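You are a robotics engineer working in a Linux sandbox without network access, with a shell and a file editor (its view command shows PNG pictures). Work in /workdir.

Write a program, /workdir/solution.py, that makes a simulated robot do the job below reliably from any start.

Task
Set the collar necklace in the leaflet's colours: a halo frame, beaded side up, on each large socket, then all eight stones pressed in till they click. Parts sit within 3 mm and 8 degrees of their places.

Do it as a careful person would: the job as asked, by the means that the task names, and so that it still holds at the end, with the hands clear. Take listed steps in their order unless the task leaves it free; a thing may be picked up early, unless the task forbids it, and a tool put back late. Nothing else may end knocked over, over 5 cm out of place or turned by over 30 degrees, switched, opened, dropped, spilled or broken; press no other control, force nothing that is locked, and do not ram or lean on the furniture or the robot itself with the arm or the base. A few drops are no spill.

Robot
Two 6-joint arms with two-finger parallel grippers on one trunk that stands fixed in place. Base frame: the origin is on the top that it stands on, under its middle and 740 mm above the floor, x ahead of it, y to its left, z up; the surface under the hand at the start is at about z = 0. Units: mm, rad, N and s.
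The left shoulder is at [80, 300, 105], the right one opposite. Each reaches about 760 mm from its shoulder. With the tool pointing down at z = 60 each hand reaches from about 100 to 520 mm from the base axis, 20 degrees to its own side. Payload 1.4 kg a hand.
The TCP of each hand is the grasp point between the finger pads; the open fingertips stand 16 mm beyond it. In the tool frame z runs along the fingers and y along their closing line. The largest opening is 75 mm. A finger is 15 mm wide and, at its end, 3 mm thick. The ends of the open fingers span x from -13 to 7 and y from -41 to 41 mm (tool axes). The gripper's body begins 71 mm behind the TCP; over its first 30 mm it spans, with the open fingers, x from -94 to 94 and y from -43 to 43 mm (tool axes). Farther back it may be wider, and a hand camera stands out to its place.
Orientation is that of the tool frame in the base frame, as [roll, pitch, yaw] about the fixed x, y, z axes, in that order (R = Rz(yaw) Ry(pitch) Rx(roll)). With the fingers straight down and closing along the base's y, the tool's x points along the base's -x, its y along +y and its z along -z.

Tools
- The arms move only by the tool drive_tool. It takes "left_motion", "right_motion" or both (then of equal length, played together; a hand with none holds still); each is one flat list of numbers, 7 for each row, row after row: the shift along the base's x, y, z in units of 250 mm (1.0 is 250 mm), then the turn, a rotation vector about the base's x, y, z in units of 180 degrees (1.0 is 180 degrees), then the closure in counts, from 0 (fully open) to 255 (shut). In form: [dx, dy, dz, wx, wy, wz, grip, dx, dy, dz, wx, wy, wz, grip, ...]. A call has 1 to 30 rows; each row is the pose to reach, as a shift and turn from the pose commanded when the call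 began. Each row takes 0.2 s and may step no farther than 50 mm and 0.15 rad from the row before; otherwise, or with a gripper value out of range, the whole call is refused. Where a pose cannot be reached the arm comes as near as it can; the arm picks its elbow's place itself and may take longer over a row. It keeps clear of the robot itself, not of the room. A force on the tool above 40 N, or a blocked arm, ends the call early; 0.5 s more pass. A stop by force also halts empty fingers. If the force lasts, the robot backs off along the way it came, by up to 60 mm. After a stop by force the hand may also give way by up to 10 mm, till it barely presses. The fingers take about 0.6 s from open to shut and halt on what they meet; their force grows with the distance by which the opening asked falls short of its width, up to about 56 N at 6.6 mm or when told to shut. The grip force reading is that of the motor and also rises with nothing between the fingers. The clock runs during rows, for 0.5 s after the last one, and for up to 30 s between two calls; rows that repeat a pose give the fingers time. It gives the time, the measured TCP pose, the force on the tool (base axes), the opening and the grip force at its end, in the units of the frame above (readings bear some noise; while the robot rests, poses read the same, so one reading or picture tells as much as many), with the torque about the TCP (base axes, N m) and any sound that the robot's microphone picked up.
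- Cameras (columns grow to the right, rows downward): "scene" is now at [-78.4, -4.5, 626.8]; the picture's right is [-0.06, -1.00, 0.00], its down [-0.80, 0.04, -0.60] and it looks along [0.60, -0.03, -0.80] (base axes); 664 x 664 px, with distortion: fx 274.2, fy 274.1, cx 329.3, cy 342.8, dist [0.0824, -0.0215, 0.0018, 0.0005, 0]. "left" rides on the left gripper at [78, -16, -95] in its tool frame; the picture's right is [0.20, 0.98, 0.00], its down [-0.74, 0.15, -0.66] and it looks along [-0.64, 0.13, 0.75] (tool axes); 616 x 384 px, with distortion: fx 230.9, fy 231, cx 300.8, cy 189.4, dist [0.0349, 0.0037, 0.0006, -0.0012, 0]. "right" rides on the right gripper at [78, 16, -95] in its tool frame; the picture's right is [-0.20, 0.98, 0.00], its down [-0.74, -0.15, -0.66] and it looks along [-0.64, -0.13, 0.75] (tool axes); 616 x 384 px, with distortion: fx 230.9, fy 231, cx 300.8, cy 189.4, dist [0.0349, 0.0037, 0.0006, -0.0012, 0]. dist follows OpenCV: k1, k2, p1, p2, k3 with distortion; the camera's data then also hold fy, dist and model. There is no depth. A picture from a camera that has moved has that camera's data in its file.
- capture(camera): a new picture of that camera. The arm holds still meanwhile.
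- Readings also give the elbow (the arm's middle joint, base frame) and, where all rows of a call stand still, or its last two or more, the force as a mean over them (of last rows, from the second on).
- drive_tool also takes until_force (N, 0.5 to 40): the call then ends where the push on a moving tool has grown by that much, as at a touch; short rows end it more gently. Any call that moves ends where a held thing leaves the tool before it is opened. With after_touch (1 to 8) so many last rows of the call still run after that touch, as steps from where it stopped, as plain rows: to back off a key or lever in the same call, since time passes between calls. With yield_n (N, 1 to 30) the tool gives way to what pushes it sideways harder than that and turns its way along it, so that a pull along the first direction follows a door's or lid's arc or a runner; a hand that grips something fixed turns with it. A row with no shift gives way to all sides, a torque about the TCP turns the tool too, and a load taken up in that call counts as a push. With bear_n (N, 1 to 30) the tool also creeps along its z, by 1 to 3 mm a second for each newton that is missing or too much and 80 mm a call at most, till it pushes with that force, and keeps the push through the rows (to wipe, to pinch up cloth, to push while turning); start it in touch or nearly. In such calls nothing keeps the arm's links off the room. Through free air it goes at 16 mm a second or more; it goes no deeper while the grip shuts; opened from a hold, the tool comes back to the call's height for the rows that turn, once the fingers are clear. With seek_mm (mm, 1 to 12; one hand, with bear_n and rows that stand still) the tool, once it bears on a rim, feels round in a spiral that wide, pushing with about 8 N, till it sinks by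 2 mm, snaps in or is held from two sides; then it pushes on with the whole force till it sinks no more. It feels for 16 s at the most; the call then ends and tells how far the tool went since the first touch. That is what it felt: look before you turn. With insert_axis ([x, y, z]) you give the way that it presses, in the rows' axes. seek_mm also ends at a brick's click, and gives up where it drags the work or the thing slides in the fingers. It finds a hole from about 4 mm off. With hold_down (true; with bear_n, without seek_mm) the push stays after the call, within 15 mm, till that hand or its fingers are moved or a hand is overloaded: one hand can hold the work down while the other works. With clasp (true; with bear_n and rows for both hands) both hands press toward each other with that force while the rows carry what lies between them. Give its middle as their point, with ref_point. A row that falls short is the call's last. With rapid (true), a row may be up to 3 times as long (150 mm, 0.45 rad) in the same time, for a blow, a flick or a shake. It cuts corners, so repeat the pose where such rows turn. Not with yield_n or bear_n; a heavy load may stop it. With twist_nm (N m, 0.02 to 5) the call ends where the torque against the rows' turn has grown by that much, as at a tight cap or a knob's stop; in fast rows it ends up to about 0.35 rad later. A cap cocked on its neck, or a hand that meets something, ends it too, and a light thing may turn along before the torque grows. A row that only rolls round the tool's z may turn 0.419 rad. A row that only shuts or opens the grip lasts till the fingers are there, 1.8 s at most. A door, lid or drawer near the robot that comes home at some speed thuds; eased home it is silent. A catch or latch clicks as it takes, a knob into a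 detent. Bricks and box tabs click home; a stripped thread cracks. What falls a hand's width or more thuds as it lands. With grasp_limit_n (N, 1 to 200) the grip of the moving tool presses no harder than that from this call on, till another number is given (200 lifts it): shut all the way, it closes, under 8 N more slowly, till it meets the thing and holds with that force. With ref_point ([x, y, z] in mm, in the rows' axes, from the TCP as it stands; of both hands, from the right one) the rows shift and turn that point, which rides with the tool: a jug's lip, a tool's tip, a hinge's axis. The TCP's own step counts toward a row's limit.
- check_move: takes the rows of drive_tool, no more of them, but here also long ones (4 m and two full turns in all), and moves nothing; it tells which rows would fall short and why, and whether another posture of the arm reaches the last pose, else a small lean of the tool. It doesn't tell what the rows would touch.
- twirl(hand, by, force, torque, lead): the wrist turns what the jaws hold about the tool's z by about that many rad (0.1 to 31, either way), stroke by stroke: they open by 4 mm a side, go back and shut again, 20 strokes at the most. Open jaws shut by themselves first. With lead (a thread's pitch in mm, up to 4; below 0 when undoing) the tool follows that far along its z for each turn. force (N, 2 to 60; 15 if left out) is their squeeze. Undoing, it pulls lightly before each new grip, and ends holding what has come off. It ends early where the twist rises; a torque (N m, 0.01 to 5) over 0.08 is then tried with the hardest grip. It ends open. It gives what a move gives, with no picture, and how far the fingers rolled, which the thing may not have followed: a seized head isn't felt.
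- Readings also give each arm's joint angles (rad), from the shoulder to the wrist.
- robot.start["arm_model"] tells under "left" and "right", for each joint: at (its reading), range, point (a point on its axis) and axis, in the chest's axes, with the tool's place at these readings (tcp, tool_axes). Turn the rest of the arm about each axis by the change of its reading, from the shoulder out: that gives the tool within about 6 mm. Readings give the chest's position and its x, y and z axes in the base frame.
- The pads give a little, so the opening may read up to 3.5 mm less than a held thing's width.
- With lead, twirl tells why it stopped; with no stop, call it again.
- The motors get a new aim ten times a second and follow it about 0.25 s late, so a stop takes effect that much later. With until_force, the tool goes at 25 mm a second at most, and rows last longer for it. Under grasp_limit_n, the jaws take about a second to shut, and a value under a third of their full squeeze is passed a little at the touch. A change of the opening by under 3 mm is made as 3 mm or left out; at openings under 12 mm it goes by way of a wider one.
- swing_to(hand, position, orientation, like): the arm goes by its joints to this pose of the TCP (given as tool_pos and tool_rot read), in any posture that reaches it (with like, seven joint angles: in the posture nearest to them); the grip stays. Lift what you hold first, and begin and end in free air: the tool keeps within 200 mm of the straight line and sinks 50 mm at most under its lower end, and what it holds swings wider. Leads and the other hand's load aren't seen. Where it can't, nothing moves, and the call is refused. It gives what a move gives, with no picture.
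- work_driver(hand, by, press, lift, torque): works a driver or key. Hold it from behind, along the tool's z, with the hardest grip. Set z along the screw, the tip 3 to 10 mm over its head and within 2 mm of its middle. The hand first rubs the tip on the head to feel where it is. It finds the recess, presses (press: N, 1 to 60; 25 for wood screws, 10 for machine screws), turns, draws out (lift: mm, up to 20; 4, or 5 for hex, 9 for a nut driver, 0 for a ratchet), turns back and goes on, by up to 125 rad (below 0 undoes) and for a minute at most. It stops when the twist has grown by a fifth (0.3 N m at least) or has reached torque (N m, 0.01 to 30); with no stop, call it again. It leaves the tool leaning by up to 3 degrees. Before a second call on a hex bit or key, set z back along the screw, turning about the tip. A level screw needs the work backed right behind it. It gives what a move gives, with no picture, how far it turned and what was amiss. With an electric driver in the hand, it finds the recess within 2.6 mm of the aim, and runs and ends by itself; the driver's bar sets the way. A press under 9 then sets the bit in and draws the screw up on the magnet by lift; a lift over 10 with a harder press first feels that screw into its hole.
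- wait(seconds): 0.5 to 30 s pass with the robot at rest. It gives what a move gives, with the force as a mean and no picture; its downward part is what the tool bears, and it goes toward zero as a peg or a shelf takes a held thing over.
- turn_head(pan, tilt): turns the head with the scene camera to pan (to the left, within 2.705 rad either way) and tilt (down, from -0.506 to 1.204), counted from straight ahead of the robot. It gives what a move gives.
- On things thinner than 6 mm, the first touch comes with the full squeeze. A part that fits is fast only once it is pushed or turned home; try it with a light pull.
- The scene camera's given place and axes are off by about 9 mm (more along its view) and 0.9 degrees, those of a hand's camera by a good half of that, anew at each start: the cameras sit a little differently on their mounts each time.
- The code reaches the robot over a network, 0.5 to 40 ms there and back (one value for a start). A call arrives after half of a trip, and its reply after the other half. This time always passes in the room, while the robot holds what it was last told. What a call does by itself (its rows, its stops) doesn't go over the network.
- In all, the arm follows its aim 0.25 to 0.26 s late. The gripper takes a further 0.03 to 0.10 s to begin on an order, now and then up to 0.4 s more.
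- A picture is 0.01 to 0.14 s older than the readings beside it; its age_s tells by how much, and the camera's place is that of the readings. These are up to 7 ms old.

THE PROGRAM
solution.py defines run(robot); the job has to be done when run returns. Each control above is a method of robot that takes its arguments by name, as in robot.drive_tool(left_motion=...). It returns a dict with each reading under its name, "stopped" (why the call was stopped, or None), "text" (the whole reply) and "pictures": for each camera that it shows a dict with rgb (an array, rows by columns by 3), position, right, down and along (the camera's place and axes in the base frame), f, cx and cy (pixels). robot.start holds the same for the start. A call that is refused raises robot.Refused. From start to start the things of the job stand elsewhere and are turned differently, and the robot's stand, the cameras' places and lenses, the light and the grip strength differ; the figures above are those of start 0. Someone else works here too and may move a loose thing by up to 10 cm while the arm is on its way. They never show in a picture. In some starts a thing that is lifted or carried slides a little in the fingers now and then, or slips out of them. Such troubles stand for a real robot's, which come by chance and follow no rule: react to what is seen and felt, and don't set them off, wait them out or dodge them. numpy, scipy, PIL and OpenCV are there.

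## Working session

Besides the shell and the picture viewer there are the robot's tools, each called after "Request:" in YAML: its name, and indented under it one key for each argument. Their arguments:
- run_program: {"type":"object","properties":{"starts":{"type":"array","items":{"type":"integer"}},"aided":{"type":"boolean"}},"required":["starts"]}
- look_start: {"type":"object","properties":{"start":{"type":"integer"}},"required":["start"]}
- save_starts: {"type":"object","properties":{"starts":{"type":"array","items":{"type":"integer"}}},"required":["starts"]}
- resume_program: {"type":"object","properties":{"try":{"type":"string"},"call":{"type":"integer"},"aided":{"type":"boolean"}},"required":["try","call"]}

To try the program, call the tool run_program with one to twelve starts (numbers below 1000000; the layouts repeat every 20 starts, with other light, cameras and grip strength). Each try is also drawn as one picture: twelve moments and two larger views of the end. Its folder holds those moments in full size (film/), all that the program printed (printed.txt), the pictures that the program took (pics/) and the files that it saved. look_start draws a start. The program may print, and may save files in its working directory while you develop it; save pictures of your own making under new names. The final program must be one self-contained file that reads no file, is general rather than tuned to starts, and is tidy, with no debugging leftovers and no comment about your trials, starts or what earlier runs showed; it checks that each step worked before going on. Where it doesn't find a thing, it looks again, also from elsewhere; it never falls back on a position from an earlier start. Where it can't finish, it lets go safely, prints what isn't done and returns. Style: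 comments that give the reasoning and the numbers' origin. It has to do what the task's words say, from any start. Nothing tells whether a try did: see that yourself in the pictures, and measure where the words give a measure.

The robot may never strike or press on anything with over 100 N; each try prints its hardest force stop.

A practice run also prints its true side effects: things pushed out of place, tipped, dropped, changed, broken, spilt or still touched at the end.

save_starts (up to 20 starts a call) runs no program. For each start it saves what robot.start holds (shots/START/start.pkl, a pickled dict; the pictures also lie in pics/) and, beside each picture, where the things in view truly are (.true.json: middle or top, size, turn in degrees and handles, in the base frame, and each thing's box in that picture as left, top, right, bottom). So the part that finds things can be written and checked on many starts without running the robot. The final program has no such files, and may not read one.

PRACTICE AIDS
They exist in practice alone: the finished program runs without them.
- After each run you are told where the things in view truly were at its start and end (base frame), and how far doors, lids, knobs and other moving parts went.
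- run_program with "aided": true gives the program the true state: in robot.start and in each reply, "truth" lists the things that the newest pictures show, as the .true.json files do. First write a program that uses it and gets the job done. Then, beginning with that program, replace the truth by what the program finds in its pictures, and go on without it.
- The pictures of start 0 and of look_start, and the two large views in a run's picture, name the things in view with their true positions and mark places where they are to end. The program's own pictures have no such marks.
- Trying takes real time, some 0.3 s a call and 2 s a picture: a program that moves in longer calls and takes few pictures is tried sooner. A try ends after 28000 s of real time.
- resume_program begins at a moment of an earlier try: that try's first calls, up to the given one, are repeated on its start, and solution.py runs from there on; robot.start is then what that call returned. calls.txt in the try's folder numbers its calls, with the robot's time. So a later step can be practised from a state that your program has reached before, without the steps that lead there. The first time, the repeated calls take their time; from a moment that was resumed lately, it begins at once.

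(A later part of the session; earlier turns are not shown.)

```bash
cd /workdir && ls -la . src dev runs && cat src/10_base.py src/20_model.py
```

```text
.:
total 68
drwxr-xr-x  8 agent agent  4096 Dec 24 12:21 .
drwxr-xr-x 22 root  root   4096 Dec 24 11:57 ..
drwxr-xr-x  2 agent agent  4096 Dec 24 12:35 dev
drwxr-xr-x  2 agent agent  4096 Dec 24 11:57 pics
drwxr-xr-x 19 agent agent  4096 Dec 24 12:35 runs
drwxr-xr-x 22 agent agent  4096 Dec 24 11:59 shots
-rw-r--r--  1 agent agent 35603 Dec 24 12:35 solution.py
drwxr-xr-x  2 agent agent  4096 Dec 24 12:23 src
drwxr-xr-x  3 agent agent  4096 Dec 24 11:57 start0

dev:
total 140
drwxr-xr-x 2 agent agent  4096 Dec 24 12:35 .
drwxr-xr-x 8 agent agent  4096 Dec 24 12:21 ..
-rw-r--r-- 1 agent agent   521 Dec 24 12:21 build.py
-rw-r--r-- 1 agent agent  1449 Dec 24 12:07 err1.py
-rw-r--r-- 1 agent agent  1768 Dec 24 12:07 err2.py
-rw-r--r-- 1 agent agent  3050 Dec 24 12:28 exp1.py
-rw-r--r-- 1 agent agent  4665 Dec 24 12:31 exp2.py
-rw-r--r-- 1 agent agent  1943 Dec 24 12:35 exp3.py
-rw-r--r-- 1 agent agent  2489 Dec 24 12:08 exp_head.py
-rw-r--r-- 1 agent agent  1326 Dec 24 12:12 fing.py
-rw-r--r-- 1 agent agent  1709 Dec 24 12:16 fing2.py
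-rw-r--r-- 1 agent agent  1694 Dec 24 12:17 fing3.py
-rw-r--r-- 1 agent agent   701 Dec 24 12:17 fing4.py
-rw-r--r-- 1 agent agent  3721 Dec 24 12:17 fing5.py
-rw-r--r-- 1 agent agent   328 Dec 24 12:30 fol.py
-rw-r--r-- 1 agent agent  1513 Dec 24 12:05 kin0.py
-rw-r--r-- 1 agent agent   686 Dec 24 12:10 kp.py
-rw-r--r-- 1 agent agent  1790 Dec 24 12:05 lib0.py
-rw-r--r-- 1 agent agent  1832 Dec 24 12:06 model1.py
-rw-r--r-- 1 agent agent  4502 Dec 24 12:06 model2.py
-rw-r--r-- 1 agent agent   688 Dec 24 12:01 mont.py
-rw-r--r-- 1 agent agent  1017 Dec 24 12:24 old.py
-rw-r--r-- 1 agent agent   886 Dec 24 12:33 pic.py
-rw-r--r-- 1 agent agent 33660 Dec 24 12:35 sol.py
-rw-r--r-- 1 agent agent  1273 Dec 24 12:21 tail.py

runs:
total 76
drwxr-xr-x 19 agent agent 4096 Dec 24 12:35 .
drwxr-xr-x  8 agent agent 4096 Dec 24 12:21 ..
drwxr-xr-x  3 agent agent 4096 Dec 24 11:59 002_start1
drwxr-xr-x  4 agent agent 4096 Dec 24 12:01 003_start0
drwxr-xr-x  4 agent agent 4096 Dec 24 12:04 004_start13
drwxr-xr-x  4 agent agent 4096 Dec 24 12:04 004_start5
drwxr-xr-x  4 agent agent 4096 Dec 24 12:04 004_start8
drwxr-xr-x  4 agent agent 4096 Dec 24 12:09 005_start27
drwxr-xr-x  4 agent agent 4096 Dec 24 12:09 005_start47
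drwxr-xr-x  4 agent agent 4096 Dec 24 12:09 005_start7
drwxr-xr-x  4 agent agent 4096 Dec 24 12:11 006_start7
drwxr-xr-x  4 agent agent 4096 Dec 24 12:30 007_start7
drwxr-xr-x  4 agent agent 4096 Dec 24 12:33 008_start7
drwxr-xr-x  4 agent agent 4096 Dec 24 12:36 009_start110
drwxr-xr-x  4 agent agent 4096 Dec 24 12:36 009_start115
drwxr-xr-x  4 agent agent 4096 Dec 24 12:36 009_start116
drwxr-xr-x  4 agent agent 4096 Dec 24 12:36 009_start117
drwxr-xr-x  4 agent agent 4096 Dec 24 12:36 009_start118
drwxr-xr-x  4 agent agent 4096 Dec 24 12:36 009_start119

src:
total 44
drwxr-xr-x 2 agent agent  4096 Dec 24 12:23 .
drwxr-xr-x 8 agent agent  4096 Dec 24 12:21 ..
-rw-r--r-- 1 agent agent  6481 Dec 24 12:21 10_base.py
-rw-r--r-- 1 agent agent  7618 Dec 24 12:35 20_model.py
-rw-r--r-- 1 agent agent 11277 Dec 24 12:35 30_arm.py
-rw-r--r-- 1 agent agent  7011 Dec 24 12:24 40_locate.py
from dataclasses import dataclass, field

import cv2
import numpy as np
from scipy.ndimage import gaussian_filter1d
from scipy.optimize import linear_sum_assignment
from scipy.spatial.transform import Rotation

DEG = np.pi / 180
UP = np.array([0.0, 0.0, 1.0])


class Trouble(Exception):
    """A step didn't work; the message says what was seen or felt."""


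# ---------------------------------------------------------------- geometry

def unit(v):
    v = np.asarray(v, float)
    return v / np.maximum(np.linalg.norm(v, axis=-1, keepdims=True), 1e-12)


def norm(v):
    return np.linalg.norm(v, axis=-1)


def rot(w):
    return cv2.Rodrigues(np.array(w, float))[0]


def pose(R=np.eye(3), p=(0, 0, 0)):
    T = np.eye(4)
    T[:3, :3], T[:3, 3] = R, p
    return T


def flat_pose(x, y, yaw):
    return pose(rot(yaw * UP), (x, y, 0))


def apply(T, points):
    return np.asarray(points, float) @ T[:3, :3].T + T[:3, 3]


def nudge(T, twist):
    """T shifted by twist[:3] and turned about its own origin by twist[3:]."""
    return pose(rot(twist[3:6]) @ T[:3, :3], T[:3, 3] + twist[:3])


def gap(goal, T):
    """The twist that nudges T to goal."""
    turn = Rotation.from_matrix(goal[:3, :3] @ T[:3, :3].T).as_rotvec()
    return np.r_[goal[:3, 3] - T[:3, 3], turn]


def down(yaw, lean=0.0):
    """Tool axes with the fingers down and the camera looking towards yaw.

    A positive lean tips the hand's body that way too, about the closing line.
    """
    return rot(yaw * UP) @ rot([0, lean, 0]) @ np.diag([-1.0, 1.0, -1.0])


def heading(angle):
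    return np.stack([np.cos(angle), np.sin(angle), np.zeros_like(angle)], -1)


def tilt_of(axis):
    return np.arccos(np.clip(axis[2], -1, 1))


# ------------------------------------------------------------------ cameras

class View:
    """A picture with its lens and its camera's pose T."""

    def __init__(self, picture):
        self.rgb = np.asarray(picture["rgb"], np.float32)
        self.focal = np.array([picture["f"], picture.get("fy", picture["f"])])
        self.centre = np.array([picture["cx"], picture["cy"]])
        self.dist = np.array(picture.get("dist", np.zeros(5)), float)
        u, _, vt = np.linalg.svd(np.c_[picture["right"], picture["down"], picture["along"]])
        self.T = pose(u @ vt, picture["position"])
        self.clear = np.ones(self.rgb.shape[:2], np.uint8)   # 0 where the hand hides the scene

    @property
    def eye(self):
        return self.T[:3, 3]

    def project(self, points):
        """Pixels of points; those behind the camera or far outside its field land at -1000."""
        c = (np.asarray(points, float) - self.eye) @ self.T[:3, :3]
        x, y = np.moveaxis(c[..., :2] / np.maximum(c[..., 2:], 1e-3), -1, 0)
        r = np.minimum(x * x + y * y, 4.0)
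        k1, k2, p1, p2, k3 = self.dist
        g = 1 + r * (k1 + r * (k2 + r * k3))
        uv = np.stack([x * g + 2 * p1 * x * y + p2 * (r + 2 * x * x),
                       y * g + p1 * (r + 2 * y * y) + 2 * p2 * x * y], -1)
        return np.where((c[..., 2:] > 1) & (r[..., None] < 4), uv * self.focal + self.centre, -1e3)

    def rays(self, uv):
        K = np.array([[self.focal[0], 0, self.centre[0]], [0, self.focal[1], self.centre[1]], [0, 0, 1]])
        n = cv2.undistortPoints(np.array(uv, float).reshape(-1, 1, 2), K, self.dist).reshape(-1, 2)
        return unit(np.c_[n, np.ones(len(n))] @ self.T[:3, :3].T)

    def sample(self, uv, image=None, how=cv2.INTER_LINEAR):
        uv = np.atleast_2d(uv).astype(np.float32)
        grid = uv if uv.ndim == 3 else uv[:, None]
        out = cv2.remap(self.rgb if image is None else image, grid[..., 0], grid[..., 1], how)
        return out if uv.ndim == 3 else out[:, 0]

    def sees(self, points):
        return self.sample(self.project(points), self.clear, cv2.INTER_NEAREST) > 0

    def plan(self, xs, ys, z):
        """The plane at height z as seen from above, and where it is in view."""
        uv = self.project(np.stack(np.broadcast_arrays(xs[:, None], ys[None], z), -1))
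        return self.sample(uv), self.sample(uv, self.clear, cv2.INTER_NEAREST) > 0

    def edges(self, points, tangents, channel, reach):
        """Look for an edge across each model point, up to reach pixels off.

        The edge is one where the colour channel (weights of R, G, B) falls from the tangent's
        left to its right. Gives the offsets (pixels), how a shift of the point would change
        them (pixels per mm), and the edge's step (0 where there is none).
        """
        uv = self.project(points)
        along = unit(self.project(points + 0.05 * tangents) - uv)
        out = np.c_[-along[:, 1], along[:, 0]]
        steps = np.arange(-reach - 2, reach + 2.01, 0.25)
        lines = uv[:, None] + steps[:, None] * out[:, None]
        colours = self.sample(lines, how=cv2.INTER_CUBIC)
        level = (colours * np.asarray(channel, np.float32).reshape(-1, 1, 3)).sum(2)
        fall = -4 * gaussian_filter1d(level, 2, axis=1, order=1)
        i, j = np.arange(len(uv)), fall[:, 8:-8].argmax(1) + 8
        a, b, c = fall[i, j - 1], fall[i, j], fall[i, j + 1]
        offset = steps[j] + 0.125 * (a - c) / np.minimum(a - 2 * b + c, -1e-6)
        found = (j > 8) & (j < len(steps) - 9) & (b > 2.5 + 0.04 * colours[i, j].max(1))
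        for side in (-8, 8):
            found &= self.sample(lines[i, j + side], self.clear, cv2.INTER_NEAREST) > 0
        slope = np.stack([((self.project(points + 0.05 * e) - uv) * out).sum(1) for e in np.eye(3)], 1)
        return offset * found, np.where(found[:, None], slope / 0.05, 0), b * found


def twist_rows(points, slope, origin):
    """How the edge offsets change with a twist of the model about origin."""
    return np.c_[slope, np.cross(points - origin, slope)]


def robust_step(rows, offsets, information, pull, reach):
    """One step of a fit to edges, under a Gaussian prior whose mean lies at pull.

    Edges are taken as good to half a pixel; false ones are weighed down ever more strictly.
    Gives the step, its information matrix and the offsets that remain.
    """
    step = np.zeros(len(pull))
    for scale in reach * np.array([1.0, 0.6, 0.4, 0.3, 0.25, 0.25]):
        weight = 1 / (1 + ((offsets - rows @ step) / scale) ** 2) ** 2 / max(0.5, scale / 2) ** 2
        total = information + rows.T @ (rows * weight[:, None])
        step = np.linalg.solve(total, information @ pull + rows.T @ (weight * offsets))
    return step, total, offsets - rows @ step


# ------------------------------------------------------- the kit's measures
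# All in mm, measured by fitting these outlines to hand camera pictures. The job is worked in
# the board's frame: the origin on the table under its middle, x away from the robot.

BOARD_HALF = np.array([145.0, 250.0])
BOARD_Z, RIM_Z = 8.0, 12.0
POSTS = np.array([(20, 135), (20, 191), (-36, 191), (20, -135), (20, -191)], float)
POST_R, POST_Z = 5.73, 18.0                    # the white posts that the frames come on
HOLDERS = [(x, y, 6.38, 3.07) for x, y in [(-36, 135), (-92, 135), (-36, -135), (-36, -191), (-92, -135)]]
HOLDERS += [(x, y, 5.05, 2.24) for x, y in [(-92, 191), (-92, -191), (76, -135)]]   # x, y, radius, bore
HOLDER_Z = 14.5

# The collar's frame has its origin in the middle of the neck ring; its sockets lie on two arcs
# towards -x, listed from +y to -y (from left to right for the robot).
COLLAR_ON_BOARD = (30.0, 0.0)
PLATE_Z, SOCKET_Z = 10.3, 14.0
NECK_R, BAND_R = 59.16, 66.74
LARGE_AT, LARGE_ARC, LARGE_LOBE = np.array([-54, -27, 0, 27, 54]) * DEG, 83.0, 16.66
MINI_AT, MINI_ARC, MINI_LOBE, STEM = np.array([-19, 0, 19]) * DEG, 118.0, 10.69, 7.28
SOCKETS = np.r_[-LARGE_ARC * heading(LARGE_AT), -MINI_ARC * heading(MINI_AT)] + SOCKET_Z * UP

RED, BLUE, WARM = np.array([1.0, 0, 0]), np.array([0, 0, 1.0]), np.array([0.7, 0.3, 0])

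# A finger's outline as its camera sees it: tool x, distance outward from the pad, tool z. It runs
# down the far edge, over the tip and up the outside; the ends lead on into the gripper's body.
FINGER = np.array([[-50.86, 2.31, -35.0], [-6.38, -0.45, 14.39], [4.95, 0.47, 16.96],
                   [6.19, 2.72, 16.37], [6.31, 7.58, -11.45], [6.35, 22.81, -48.0]])
TIP = np.array([-0.5, 0.0, 16.9])              # the middle between the fingers' ends


def placed(R, where, point=TIP):
    """The pose with axes R that has its point at where."""
    return pose(R, np.asarray(where, float) - R @ point)


def arc(centre, radius, first, last, z, count, inward=False):
    """Points and tangents of a level arc; its inside is the bright side unless inward."""
    a = np.linspace(first, last, count)
    points = np.r_[centre[:2], z] - radius * heading(a)
    return points, heading(a + (np.pi / 2 if inward else -np.pi / 2))


def joined(pieces):
    return [np.concatenate(column) for column in zip(*pieces)]


def collar_outline():
    middle = np.zeros(2)
    pieces = [arc(middle, NECK_R, -148 * DEG, 148 * DEG, PLATE_Z, 100, inward=True)]
    for s in (1, -1):
        pieces.append(arc(middle, BAND_R, s * 74 * DEG, s * 148 * DEG, PLATE_Z, 28))
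        for k, first, last, count in ((2, -5, 165, 22), (1, 20, 85, 8), (0, 37, 58, 3)):
            pieces.append(arc(SOCKETS[2 + s * k], LARGE_LOBE, s * first * DEG, s * last * DEG, PLATE_Z, count))
    for socket, a in zip(SOCKETS[5:], MINI_AT):
        pieces.append(arc(socket, MINI_LOBE, a - 120 * DEG, a + 120 * DEG, PLATE_Z, 20))
        for s in (1, -1):
            stem = -np.outer([101, 104, 107], heading(a)) + s * STEM * heading(a + np.pi / 2) + PLATE_Z * UP
            pieces.append((stem, np.tile(-s * heading(a), (3, 1))))
    return joined(pieces)


def board_marks():
    """The fixed white rings and posts, with the colour channel that shows each best."""
    pieces = []
    for x, y, radius, bore in HOLDERS:
        pieces.append((*arc((x, y), radius, 0, 330 * DEG, HOLDER_Z, 12), np.tile(RED, (12, 1))))
        pieces.append((*arc((x, y), bore, 0, 315 * DEG, HOLDER_Z, 8, inward=True), np.tile(RED, (8, 1))))
    for post in POSTS:
        pieces.append((*arc(post, POST_R, 0, 330 * DEG, POST_Z, 12), np.tile(BLUE, (12, 1))))
    return joined(pieces)


def board_sides(eye):
    """The rim's top edges that stand against the table as seen from eye."""
    pieces = [(np.zeros((0, 3)),) * 3]
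    for k in range(4):
        out, along = heading(k * np.pi / 2), heading((k - 1) * np.pi / 2)
        middle = out * BOARD_HALF[k % 2] + RIM_Z * UP
        if (middle - eye) @ out > 0:
            points = middle + np.outer(np.linspace(-0.96, 0.96, 30) * BOARD_HALF[1 - k % 2], along)
            pieces.append((points, np.tile(along, (30, 1)), np.tile(WARM, (30, 1))))
    return joined(pieces)


COLLAR_EDGE, BOARD_MARKS = collar_outline(), board_marks()


def on_collar(xy, margin=0.0):
    """Whether points of the collar's frame lie over its plate, widened by margin."""
    x, y = np.moveaxis(np.asarray(xy)[..., :2], -1, 0)
    r, a = np.hypot(x, y), np.abs(np.arctan2(y, -x))
    inside = (r > NECK_R - margin) & (r < np.where(a < 62 * DEG, 92, BAND_R) + margin) & (a < 152 * DEG)
    for k, socket in enumerate(SOCKETS):
        inside |= np.hypot(x - socket[0], y - socket[1]) < (LARGE_LOBE if k < 5 else MINI_LOBE) + margin
    for b in MINI_AT:
        inside |= (np.abs(y * np.cos(b) - x * np.sin(b)) < STEM + margin) & (x < 0) & (r > 90) & (r < MINI_ARC)
    return inside


def finger_points(outline, side, opening):
    return (outline + [0, opening / 2, 0]) * [1, side, 1]


def finger_edges(opening, eye):
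    """Points and tangents of both fingers' outlines in the tool's frame."""
    pieces = []
    for side in (1, -1):
        corners = finger_points(FINGER, side, opening)
        for k, count in enumerate((30, 3, 2, 14, 24)):
            # The pad's far edge is an outline only while the camera sees that pad.
            if k < 2 and opening / 2 - side * eye[1] < 2:
                continue
            a, b = corners[k:k + 2]
            margin = 0.08 if count > 3 else 0.3
            pieces.append((a + np.outer(np.linspace(margin, 1 - margin, count), b - a),
                           np.tile(side * unit(b - a), (count, 1))))
    return joined(pieces)


def hand_mask(view, opening):
    """1 where a view, posed in the tool's frame, sees past the gripper."""
    mask = np.ones(view.rgb.shape[:2], np.uint8)
    hulls = [np.array([[x, y, z] for x in (14, 20) for y in (-52, 52) for z in (-68, -100)])]
    for side in (1, -1):
        root = np.array([[-75, 0, -62], [10, 0, -62], [11, 26, -56], [6, 26, -80], [-60, 26, -62]])
        hulls += [finger_points(np.r_[FINGER[1:5], [[-27, 0, -10], [6, 0, -11]]], side, opening),
                  finger_points(np.r_[FINGER[[0, 4, 5]], [[-27, 0, -10], [6, 0, -11]], root], side, opening)]
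    for corners in hulls:
        # Straight lines bend in the lens, so the corners are joined by points in between.
        share = np.linspace(0, 1, 9)[:, None, None, None]
        uv = view.project(corners[None] * share + corners[:, None] * (1 - share)).reshape(-1, 2)
        cv2.fillConvexPoly(mask, cv2.convexHull(np.round(uv[uv[:, 0] > -999]).astype(np.int32)), 0)
    return cv2.erode(mask, np.ones((3, 3), np.uint8))


def fit_mount(views, openings, nominal):
    """The camera's true pose in the tool's frame, from the fingers that it sees."""
    information = np.diag(1 / np.array([6, 6, 6, 0.4 * DEG, 0.4 * DEG, 0.4 * DEG]) ** 2)
    mount = nominal
    for reach in (22, 14, 8, 4, 2, 1.5):
        rows, offsets = [], []
        for view, opening in zip(views, openings):
            view.T = mount
            points, tangents = finger_edges(opening, view.eye)
            offset, slope, step = view.edges(points, tangents, (0.3, 0.2, 0.5), reach)
            rows.append(-twist_rows(points, slope, view.eye)[step > 0])
            offsets.append(offset[step > 0])
        twist, _, rest = robust_step(np.concatenate(rows), np.concatenate(offsets), information,
                                     gap(nominal, mount), reach)
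        mount = nudge(mount, twist)
    return mount, (np.abs(rest) < 0.5).sum() / len(views)
```

```bash
cd /workdir && cat src/30_arm.py src/40_locate.py
```

```text
# ---------------------------------------------------------------- the arms

JOINTS = [0, 1, 3, 4, 5, 6]          # the third of the seven readings is no joint
# Half widths of the joints' friction: a joint stays put till its order is that far ahead.
FRICTION = np.array([0.22, 0.85, 0.25, 0.2, 0.4, 0.3]) * DEG
STIFFNESS = np.array([80, 80, 80, 40, 10, 10]) * 1000.0    # N mm per rad, from pushes on the table
PLAY = 0.17 * DEG                    # half the play between a motor and its link

# What the readings don't tell about an arm, learnt from every picture of the board.
OFFSET, BASE, SLACK, SAG, WRIST, STRAY = (slice(0, 6), slice(6, 9), slice(9, 15), slice(15, 18),
                                          slice(18, 24), slice(24, 30))
DOUBT = np.r_[np.array([3, 2, 2, 2, 2, 2]) * DEG, 12, 12, 1.5, [0.08 * DEG] * 6, [0.3 * DEG] * 3,
              [0.7] * 3, [0.3 * DEG] * 3, [0.06 * DEG] * 6]


class Arm:
    """One arm. Its poses are those of the true tool in the board's frame."""

    def __init__(self, robot, side, board):
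        self.robot, self.side = robot, side
        start = robot.start
        model = start["arm_model"][side]
        chest = pose(np.transpose(start["chest axes"]), start["chest position"])
        self.zero = np.array(model["at"])[JOINTS]
        self.limits = np.array(model["range"])[JOINTS]
        self.axes = unit(np.array(model["axis"])[JOINTS] @ chest[:3, :3].T)
        self.pivots = apply(chest, np.array(model["point"])[JOINTS])
        self.home = chest @ pose(Rotation.from_matrix(np.transpose(model["tool_axes"])).as_matrix(), model["tcp"])
        self.to_board = np.linalg.inv(board)
        self.foot = apply(self.to_board, self.pivots[0]) * [1, 1, 0]

        self.state, self.spread = np.zeros(len(DOUBT)), np.diag(DOUBT ** 2)
        self.state[SLACK.start] = -PLAY
        self.slack = np.zeros(6)
        self.q, self.grip = self.zero, 0
        self.read(start)
        self.order = self.q.copy()       # the motors' aim, counted from the middle of their friction

        view = View(start["pictures"][side])
        self.mount = np.linalg.inv(self.chain(self.q)[0]) @ view.T
        self.mount, self.mount_edges = fit_mount([view], [self.opening], self.mount)

    # -- where it is

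    def chain(self, q):
        """The tool's pose in the base frame by the arm model, its Jacobian and the joints' places."""
        T, axes, pivots = np.eye(4), [], []
        for axis, pivot, angle in zip(self.axes, self.pivots, q - self.zero):
            axes.append(T[:3, :3] @ axis)
            pivots.append(apply(T, pivot))
            turn = rot(axis * angle)
            T = T @ pose(turn, pivot - turn @ pivot)
        T, axes, pivots = T @ self.home, np.array(axes), np.array(pivots)
        return T, np.r_[np.cross(axes, T[:3, 3] - pivots).T, axes.T], pivots

    def true(self, q, slack=None):
        """The tool's true pose at readings q, and its derivatives by the state and by q."""
        x, slack = self.state, self.slack if slack is None else slack
        T, _, pivots = self.chain(q)
        # The hand's weight bends the three pitch joints by its lever about each.
        hand = (T[:3, 3] + pivots[5]) / 2
        lever = np.cross(hand - pivots[1:4], -UP) @ rot((q[0] - self.zero[0]) * UP) @ self.axes[1] / 300
        T, J, _ = self.chain(q + x[OFFSET] + x[STRAY] + x[SLACK] * slack + np.r_[0, x[SAG] * lever, 0, 0])
        T = self.to_board @ T @ nudge(np.eye(4), x[WRIST])
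        T[:3, 3] += x[BASE]
        J = np.kron(np.eye(2), self.to_board[:3, :3]) @ J
        H = np.c_[J, np.eye(6)[:, :3], J * slack, J[:, 1:4] * lever, np.kron(np.eye(2), T[:3, :3]), J]
        return T, H, J

    @property
    def tool(self):
        return self.true(self.q)[0]

    def read(self, reply):
        """Take in a reply's readings. The pose is read more finely than the joints, so use both."""
        self.reply = reply
        self.opening = reply[self.side + "_grip_width"]
        q = np.array(reply[self.side + "_joint angles"])[JOINTS]
        T, J, _ = self.chain(q)
        told = pose(Rotation.from_euler("xyz", reply[self.side + "_tool_rot"]).as_matrix(),
                    reply[self.side + "_tool_pos"])
        weight = 1 / np.array([0.2, 0.2, 0.2, 0.001, 0.001, 0.001])
        A = J * weight[:, None]
        q = q + np.linalg.solve(A.T @ A + np.eye(6) / 0.001 ** 2, A.T @ (gap(told, T) * weight))
        moved, self.q = q - self.q, q
        self.slack = np.clip(self.slack + moved / PLAY, -1, 1)
        # The stray part of a joint's error is drawn anew as the joint moves.
        keep = np.ones(len(DOUBT))
        keep[STRAY] = 0.9 * np.exp(-np.abs(moved) / (2 * DEG))
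        self.state *= keep
        self.spread = self.spread * np.outer(keep, keep) + np.diag((1 - keep ** 2) * DOUBT ** 2)

    def doubt(self):
        """Covariance of the tool's pose."""
        H = self.true(self.q)[1]
        return H @ self.spread @ H.T

    def learn(self, seen, covariance):
        """Kalman update by a picture: the tool's pose and covariance after the fit to its edges."""
        before = self.state.copy()
        for _ in range(3):
            T, H, _ = self.true(self.q)
            prior = H @ self.spread @ H.T
            gain = self.spread @ H.T @ np.linalg.inv(prior)
            self.state = before + gain @ (gap(seen, T) + H @ (self.state - before))
        self.spread = self.spread - gain @ (prior - covariance) @ gain.T
        self.spread = (self.spread + self.spread.T) / 2

    def solve(self, goal, seed=None):
        """Joint readings that put the tool at goal, or None where they lie out of range."""
        if seed is None:
            # Start from the elbow-up posture, turned towards the goal and rolled to its yaw.
            aim = np.linalg.inv(self.to_board) @ goal
            to_wrist = apply(aim, (-44, 0, -165)) - self.pivots[0]
            bearing = np.arctan2(to_wrist[1], to_wrist[0])
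            yaw = np.arctan2(-aim[0, 1], aim[1, 1])
            seed = np.r_[bearing, 0.55, 1.2, 1.4, np.pi / 2, (bearing - yaw + np.pi) % (2 * np.pi) - np.pi]
        q = np.array(seed, float)
        for _ in range(25):
            T, _, J = self.true(q, np.clip(self.slack + (q - self.q) / PLAY, -1, 1))
            step = np.linalg.lstsq(J, gap(goal, T), rcond=None)[0]
            q += step * min(1, 0.5 / max(np.abs(step).max(), 1e-9))
            if np.abs(step).max() < 3e-4:
                return q if self.room(q) > 0 else None
        return None

    def room(self, q):
        """The least way from q to a joint's limit, less what friction takes."""
        return (np.minimum(q - self.limits[:, 0], self.limits[:, 1] - q) - FRICTION - 0.7 * DEG).min()

    def capture(self):
        view = View(self.robot.capture(camera=self.side)["pictures"][self.side])
        view.T = self.mount
        view.clear = hand_mask(view, self.opening)
        view.T = self.tool @ self.mount
        return view

    # -- moving

    def send(self, orders, opening=None, **options):
        """Send rows given as joint orders; gives the reply."""
        if opening is not None:
            self.grip = int(round(np.clip(255 * (1 - opening / 75), 0, 255)))
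        origin, last, rows = self.chain(self.order)[0], self.order, []
        for order in orders:
            # A row may span 50 mm and 0.15 rad; a longer one is cut up.
            stride = gap(self.chain(order)[0], self.chain(last)[0])
            count = int(max(norm(stride[:3]) / 46, norm(stride[3:]) / 0.14)) + 1
            for between in np.linspace(last, order, count + 1)[1:]:
                twist = gap(self.chain(between)[0], origin)
                rows += [*map(float, twist[:3] / 250), *map(float, twist[3:] / np.pi), self.grip]
            last = order
        reply = self.robot.drive_tool(**{self.side + "_motion": rows}, **options)
        self.order = np.array(orders[-1])
        self.read(reply)
        return reply

    def follow(self, path, opening=None, free=True, **options):
        """Take the joints along path, each order ahead of its joint by the friction."""
        path, first = np.array(path), self.q
        steps = np.diff(np.r_[[first], path], axis=0)
        moving = np.abs(path - first).max(0) > 0.03 * DEG
        way = np.sign(steps) * moving
        for i in range(1, len(way)):
            way[i] = np.where(np.abs(steps[i]) > 1e-5, way[i], way[i - 1])
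        orders = list(path + way * FRICTION)
        reply = self.send(orders + orders[-1:], opening, **options)
        event('follow',side=self.side,first=first,goal=path[-1],q=self.q,way=way[-1],last=self.slack,free=free,n=len(path))  #dbg
        if free:
            self.settle(first, way[-1], reply["stopped"] is None)
        return reply

    def settle(self, first, way, whole):
        """After a move through free air, tell from the readings where the orders stand.

        A joint that moved trails its order by about the friction, so no error can pile up, whatever
        a stop has done to the order. Joints land some 0.2 degrees at random, so a short move's
        lesson is taken only in part.
        """
        moved = np.abs(self.q - first)
        lead = np.clip(self.order - self.q, -FRICTION, FRICTION)
        lead = np.where((moved > 0.12 * DEG) & (way != 0), way * FRICTION, lead) * whole
        trust = np.where(moved > 2 * DEG, 0.75, 0.45) if whole else 1.0
        self.order += trust * (self.q + lead - self.order)

    def line(self, first, last, pace):
        """Joint path that takes the fingertips straight from first to last, softly at both ends."""
        here, goal = self.true(first)[0], self.true(last)[0]
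        start, end = apply(here, TIP), apply(goal, TIP)
        length = max(norm(end - start) / pace, norm(gap(goal, here)[3:]) / 0.08, np.abs(last - first).max() / 0.09)
        count = int(np.ceil(length)) + (length > 1)
        path = []
        for share in np.arange(1, count) / count:
            share = 0.6 * share + 0.4 * share * share * (3 - 2 * share)
            # The joints' even way gives the turn, so the wrist never rolls through its limit.
            even = first + share * (last - first)
            T, tip = self.true(even)[0], start + share * (end - start)
            q = self.solve(placed(T[:3, :3], tip), even)
            if q is None:
                # Round the arm's own foot: keep to the joints' way, but at the line's height.
                q = self.solve(placed(T[:3, :3], np.r_[apply(T, TIP)[:2], tip[2]]), even)
            path.append(even if q is None else q)
        return path + [last]

    def move(self, *goals, opening=None, pace=25.0):
        """Go through the poses in straight lines, at pace mm a row."""
        path = [self.q]
        for goal in goals:
            near = norm(gap(goal, self.true(path[-1])[0])[3:]) < 0.3
            end = self.solve(goal, path[-1] if near else None)
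            if end is None:
                raise Trouble(f"the {self.side} hand can't reach {np.round(apply(goal, TIP))}")
            path += self.line(path[-1], end, pace)
        for piece in np.array_split(path[1:], len(path) // 27 + 1):
            stopped = self.follow(piece, opening)["stopped"]
            if stopped:
                raise Trouble(f"the {self.side} hand was stopped: {stopped}")


# ------------------------------------------------- finding board and collar

def best_match(image, valid, shape, xs, ys, half, yaws, border=0):
    """Place and yaw at which shape(points), a pattern of plus and minus, fits a plan best.

    The pattern spans half to every side; its middle keeps border cells from the plan's ends.
    """
    pitch = xs[1] - xs[0]
    count = int(half / pitch)
    span = np.arange(-count, count + 1) * pitch
    grid = np.stack(np.broadcast_arrays(span[:, None], span[None], 0.0), -1)
    best = (-np.inf,)
    for yaw in yaws:
        pattern = shape(grid @ rot(yaw * UP)).astype(np.float32)
        score = cv2.filter2D((image * valid).astype(np.float32), -1, pattern / np.abs(pattern).sum(),
                             borderType=cv2.BORDER_CONSTANT)
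        score = score[border:len(xs) - border, border:len(ys) - border]
        i, j = np.unravel_index(score.argmax(), score.shape)
        best = max(best, (score[i, j], xs[i + border], ys[j + border], yaw))
    return np.array(best[1:]), best[0]


def contrast(level, valid, width):
    """The logarithm of level over its mean round about, which takes out light and shade."""
    level, valid = np.log(level + 12), valid.astype(np.float32)
    mean = cv2.GaussianBlur(level * valid, (0, 0), width) / (cv2.GaussianBlur(valid, (0, 0), width) + 1e-3)
    return np.clip(level - mean, -0.5, 0.5)


def match_collar(view, middle, within, yaws):
    xs, ys = (c + np.arange(-within - 135, within + 135, 1.5) for c in middle[:2])
    colours, valid = view.plan(xs, ys, PLATE_Z)

    def shape(points):
        plate = on_collar(points)
        border = on_collar(points, 7) & ~plate
        edge = plate & ~on_collar(points, -7)
        return edge / edge.sum() - border / border.sum()

    return best_match(contrast(colours[..., 0], valid, 8), valid, shape, xs, ys, 138, yaws, border=90)


def match_board(view):
    """The board's place in the base frame: a blue oblong that its table frames in warm colours."""
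    xs, ys = np.arange(-50, 800, 4.0), np.arange(-750, 750, 4.0)
    colours, valid = view.plan(xs, ys, RIM_Z)
    blue = (colours[..., 2] - colours[..., 0]) / (colours[..., 2] + colours[..., 0] + 20)

    def shape(points):
        beyond = (np.abs(points[..., :2]) - BOARD_HALF).max(-1)
        return (np.abs(beyond) < 24) * -np.sign(beyond)

    return best_match(np.clip(blue, -0.15, 0.15), valid, shape, xs, ys, 320, np.arange(-30, 31, 2) * DEG)


def track(view, carrier, covariance, collar, collar_doubt, reaches, start=None):
    """Fit a view's pose and the collar's place to the edges of board and collar.

    carrier is the pose that the camera rides on and covariance that pose's; collar is (x, y, yaw)
    with its doubt. Gives both anew, the carrier's covariance, and for the board and the collar
    how many edge points fit and how many should have been seen.
    """
    mount = np.linalg.inv(carrier) @ view.T
    information = np.zeros((9, 9))
    information[:6, :6], information[6:, 6:] = np.linalg.inv(covariance), np.diag(np.power(collar_doubt, -2.0))
    T, place = start or (carrier, collar)
    for reach in reaches:
        view.T = T @ mount
        lying = flat_pose(*place)
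        loose = apply(lying, COLLAR_EDGE[0]), COLLAR_EDGE[1] @ lying[:3, :3].T
        points, tangents, channels = joined([(*loose, np.tile(RED, (len(loose[0]), 1))),
                                             BOARD_MARKS, board_sides(view.eye)])
        of_collar = np.arange(len(points)) < len(loose[0])
        offset, slope, step = view.edges(points, tangents, channels, reach)
        rows = np.c_[-twist_rows(points, slope, T[:3, 3]),
                     twist_rows(points, slope, lying[:3, 3])[:, [0, 1, 5]] * of_collar[:, None]]
        twist, total, rest = robust_step(rows, offset, information, np.r_[gap(carrier, T), collar - place], reach)
        T, place = nudge(T, twist), place + twist[6:]
    view.T = T @ mount
    fits, shown = (step > 0) & (np.abs(rest) < 0.6), view.sees(points)
    counts = [((fits & group).sum(), (shown & group).sum()) for group in (~of_collar, of_collar)]
    return T, place, np.linalg.inv(total)[:6, :6], counts


def find_board(picture):
    """From a scene picture: the board's pose in the base frame, the view in the board's frame, the collar."""
    view = View(picture)
    told = view.T
    view.T = np.linalg.inv(flat_pose(*match_board(view)[0])) @ told
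    collar, _ = match_collar(view, COLLAR_ON_BOARD, 110, np.arange(-30, 31, 5) * DEG)
    covariance = np.diag(np.r_[15, 15, 15, [1.5 * DEG] * 3] ** 2)
    _, collar, _, counts = track(view, view.T, covariance, collar, (5, 5, 3 * DEG), (5, 4, 3, 2, 1.5))
    if min(fit / max(shown, 1) for fit, shown in counts) < 0.55:
        return None
    # The camera is better placed by the board than by its own data; those only say where the
    # board lies on the level table: the yaw, and the spot under the camera.
    turn = told[:3, :3] @ view.T[:3, :3].T
    yaw = np.arctan2(turn[1, 0] - turn[0, 1], turn[0, 0] + turn[1, 1])
    return flat_pose(*(told[:3, 3] - rot(yaw * UP) @ view.eye)[:2], yaw), view, collar


def locate(arm, view, collar, collar_doubt):
    """Place a hand's view by the board and the collar, and teach the arm what was learnt.

    Gives the collar's place, or None where the collar doesn't show as it should.
    """
    carrier, covariance = arm.tool, arm.doubt()
    rough = np.sqrt(np.trace(covariance[:3, :3])) > 6
    start, reaches = None, (5, 3, 2, 1.5)
    if rough:
        # Too far off for edges: shift the arm till the collar lies where it is known to lie.
        found, _ = match_collar(view, collar, 50, collar[2] + np.arange(-9, 10, 3) * DEG)
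        start = flat_pose(*collar) @ np.linalg.inv(flat_pose(*found)) @ carrier, collar
        reaches = (12, 10, 8, 6, 4, 3, 2, 1.5)
    T, place, after, counts = track(view, carrier, covariance, collar, collar_doubt, reaches, start)
    (board_fit, board_shown), (collar_fit, collar_shown) = counts
    if not rough and collar_shown > 60 and collar_fit < 0.45 * collar_shown:
        # The collar is loose and may have been moved: search for it afresh.
        view.T = carrier @ arm.mount
        found, _ = match_collar(view, collar, 110, collar[2] + np.arange(-60, 61, 4) * DEG)
        again = track(view, carrier, covariance, found, (4, 4, 4 * DEG), (8, 5, 3, 2, 1.5))
        note('collar search',collar_fit,collar_shown,found,again[3])  #dbg
        if again[3][1][0] > max(1.3 * collar_fit, 50):
            T, place, after, counts = again
            (board_fit, board_shown), (collar_fit, collar_shown) = counts
    view.placed = board_fit + collar_fit > max(0.35 * (board_shown + collar_shown), 100 if rough else 20)
    event('locate',side=arm.side,gap=gap(T,carrier),counts=counts,place=place,placed=view.placed,T=T)  #dbg
    if view.placed:
        arm.learn(T, after)
    view.T = arm.tool @ arm.mount
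    return place if view.placed and collar_fit > max(40, 0.4 * collar_shown) else None
```

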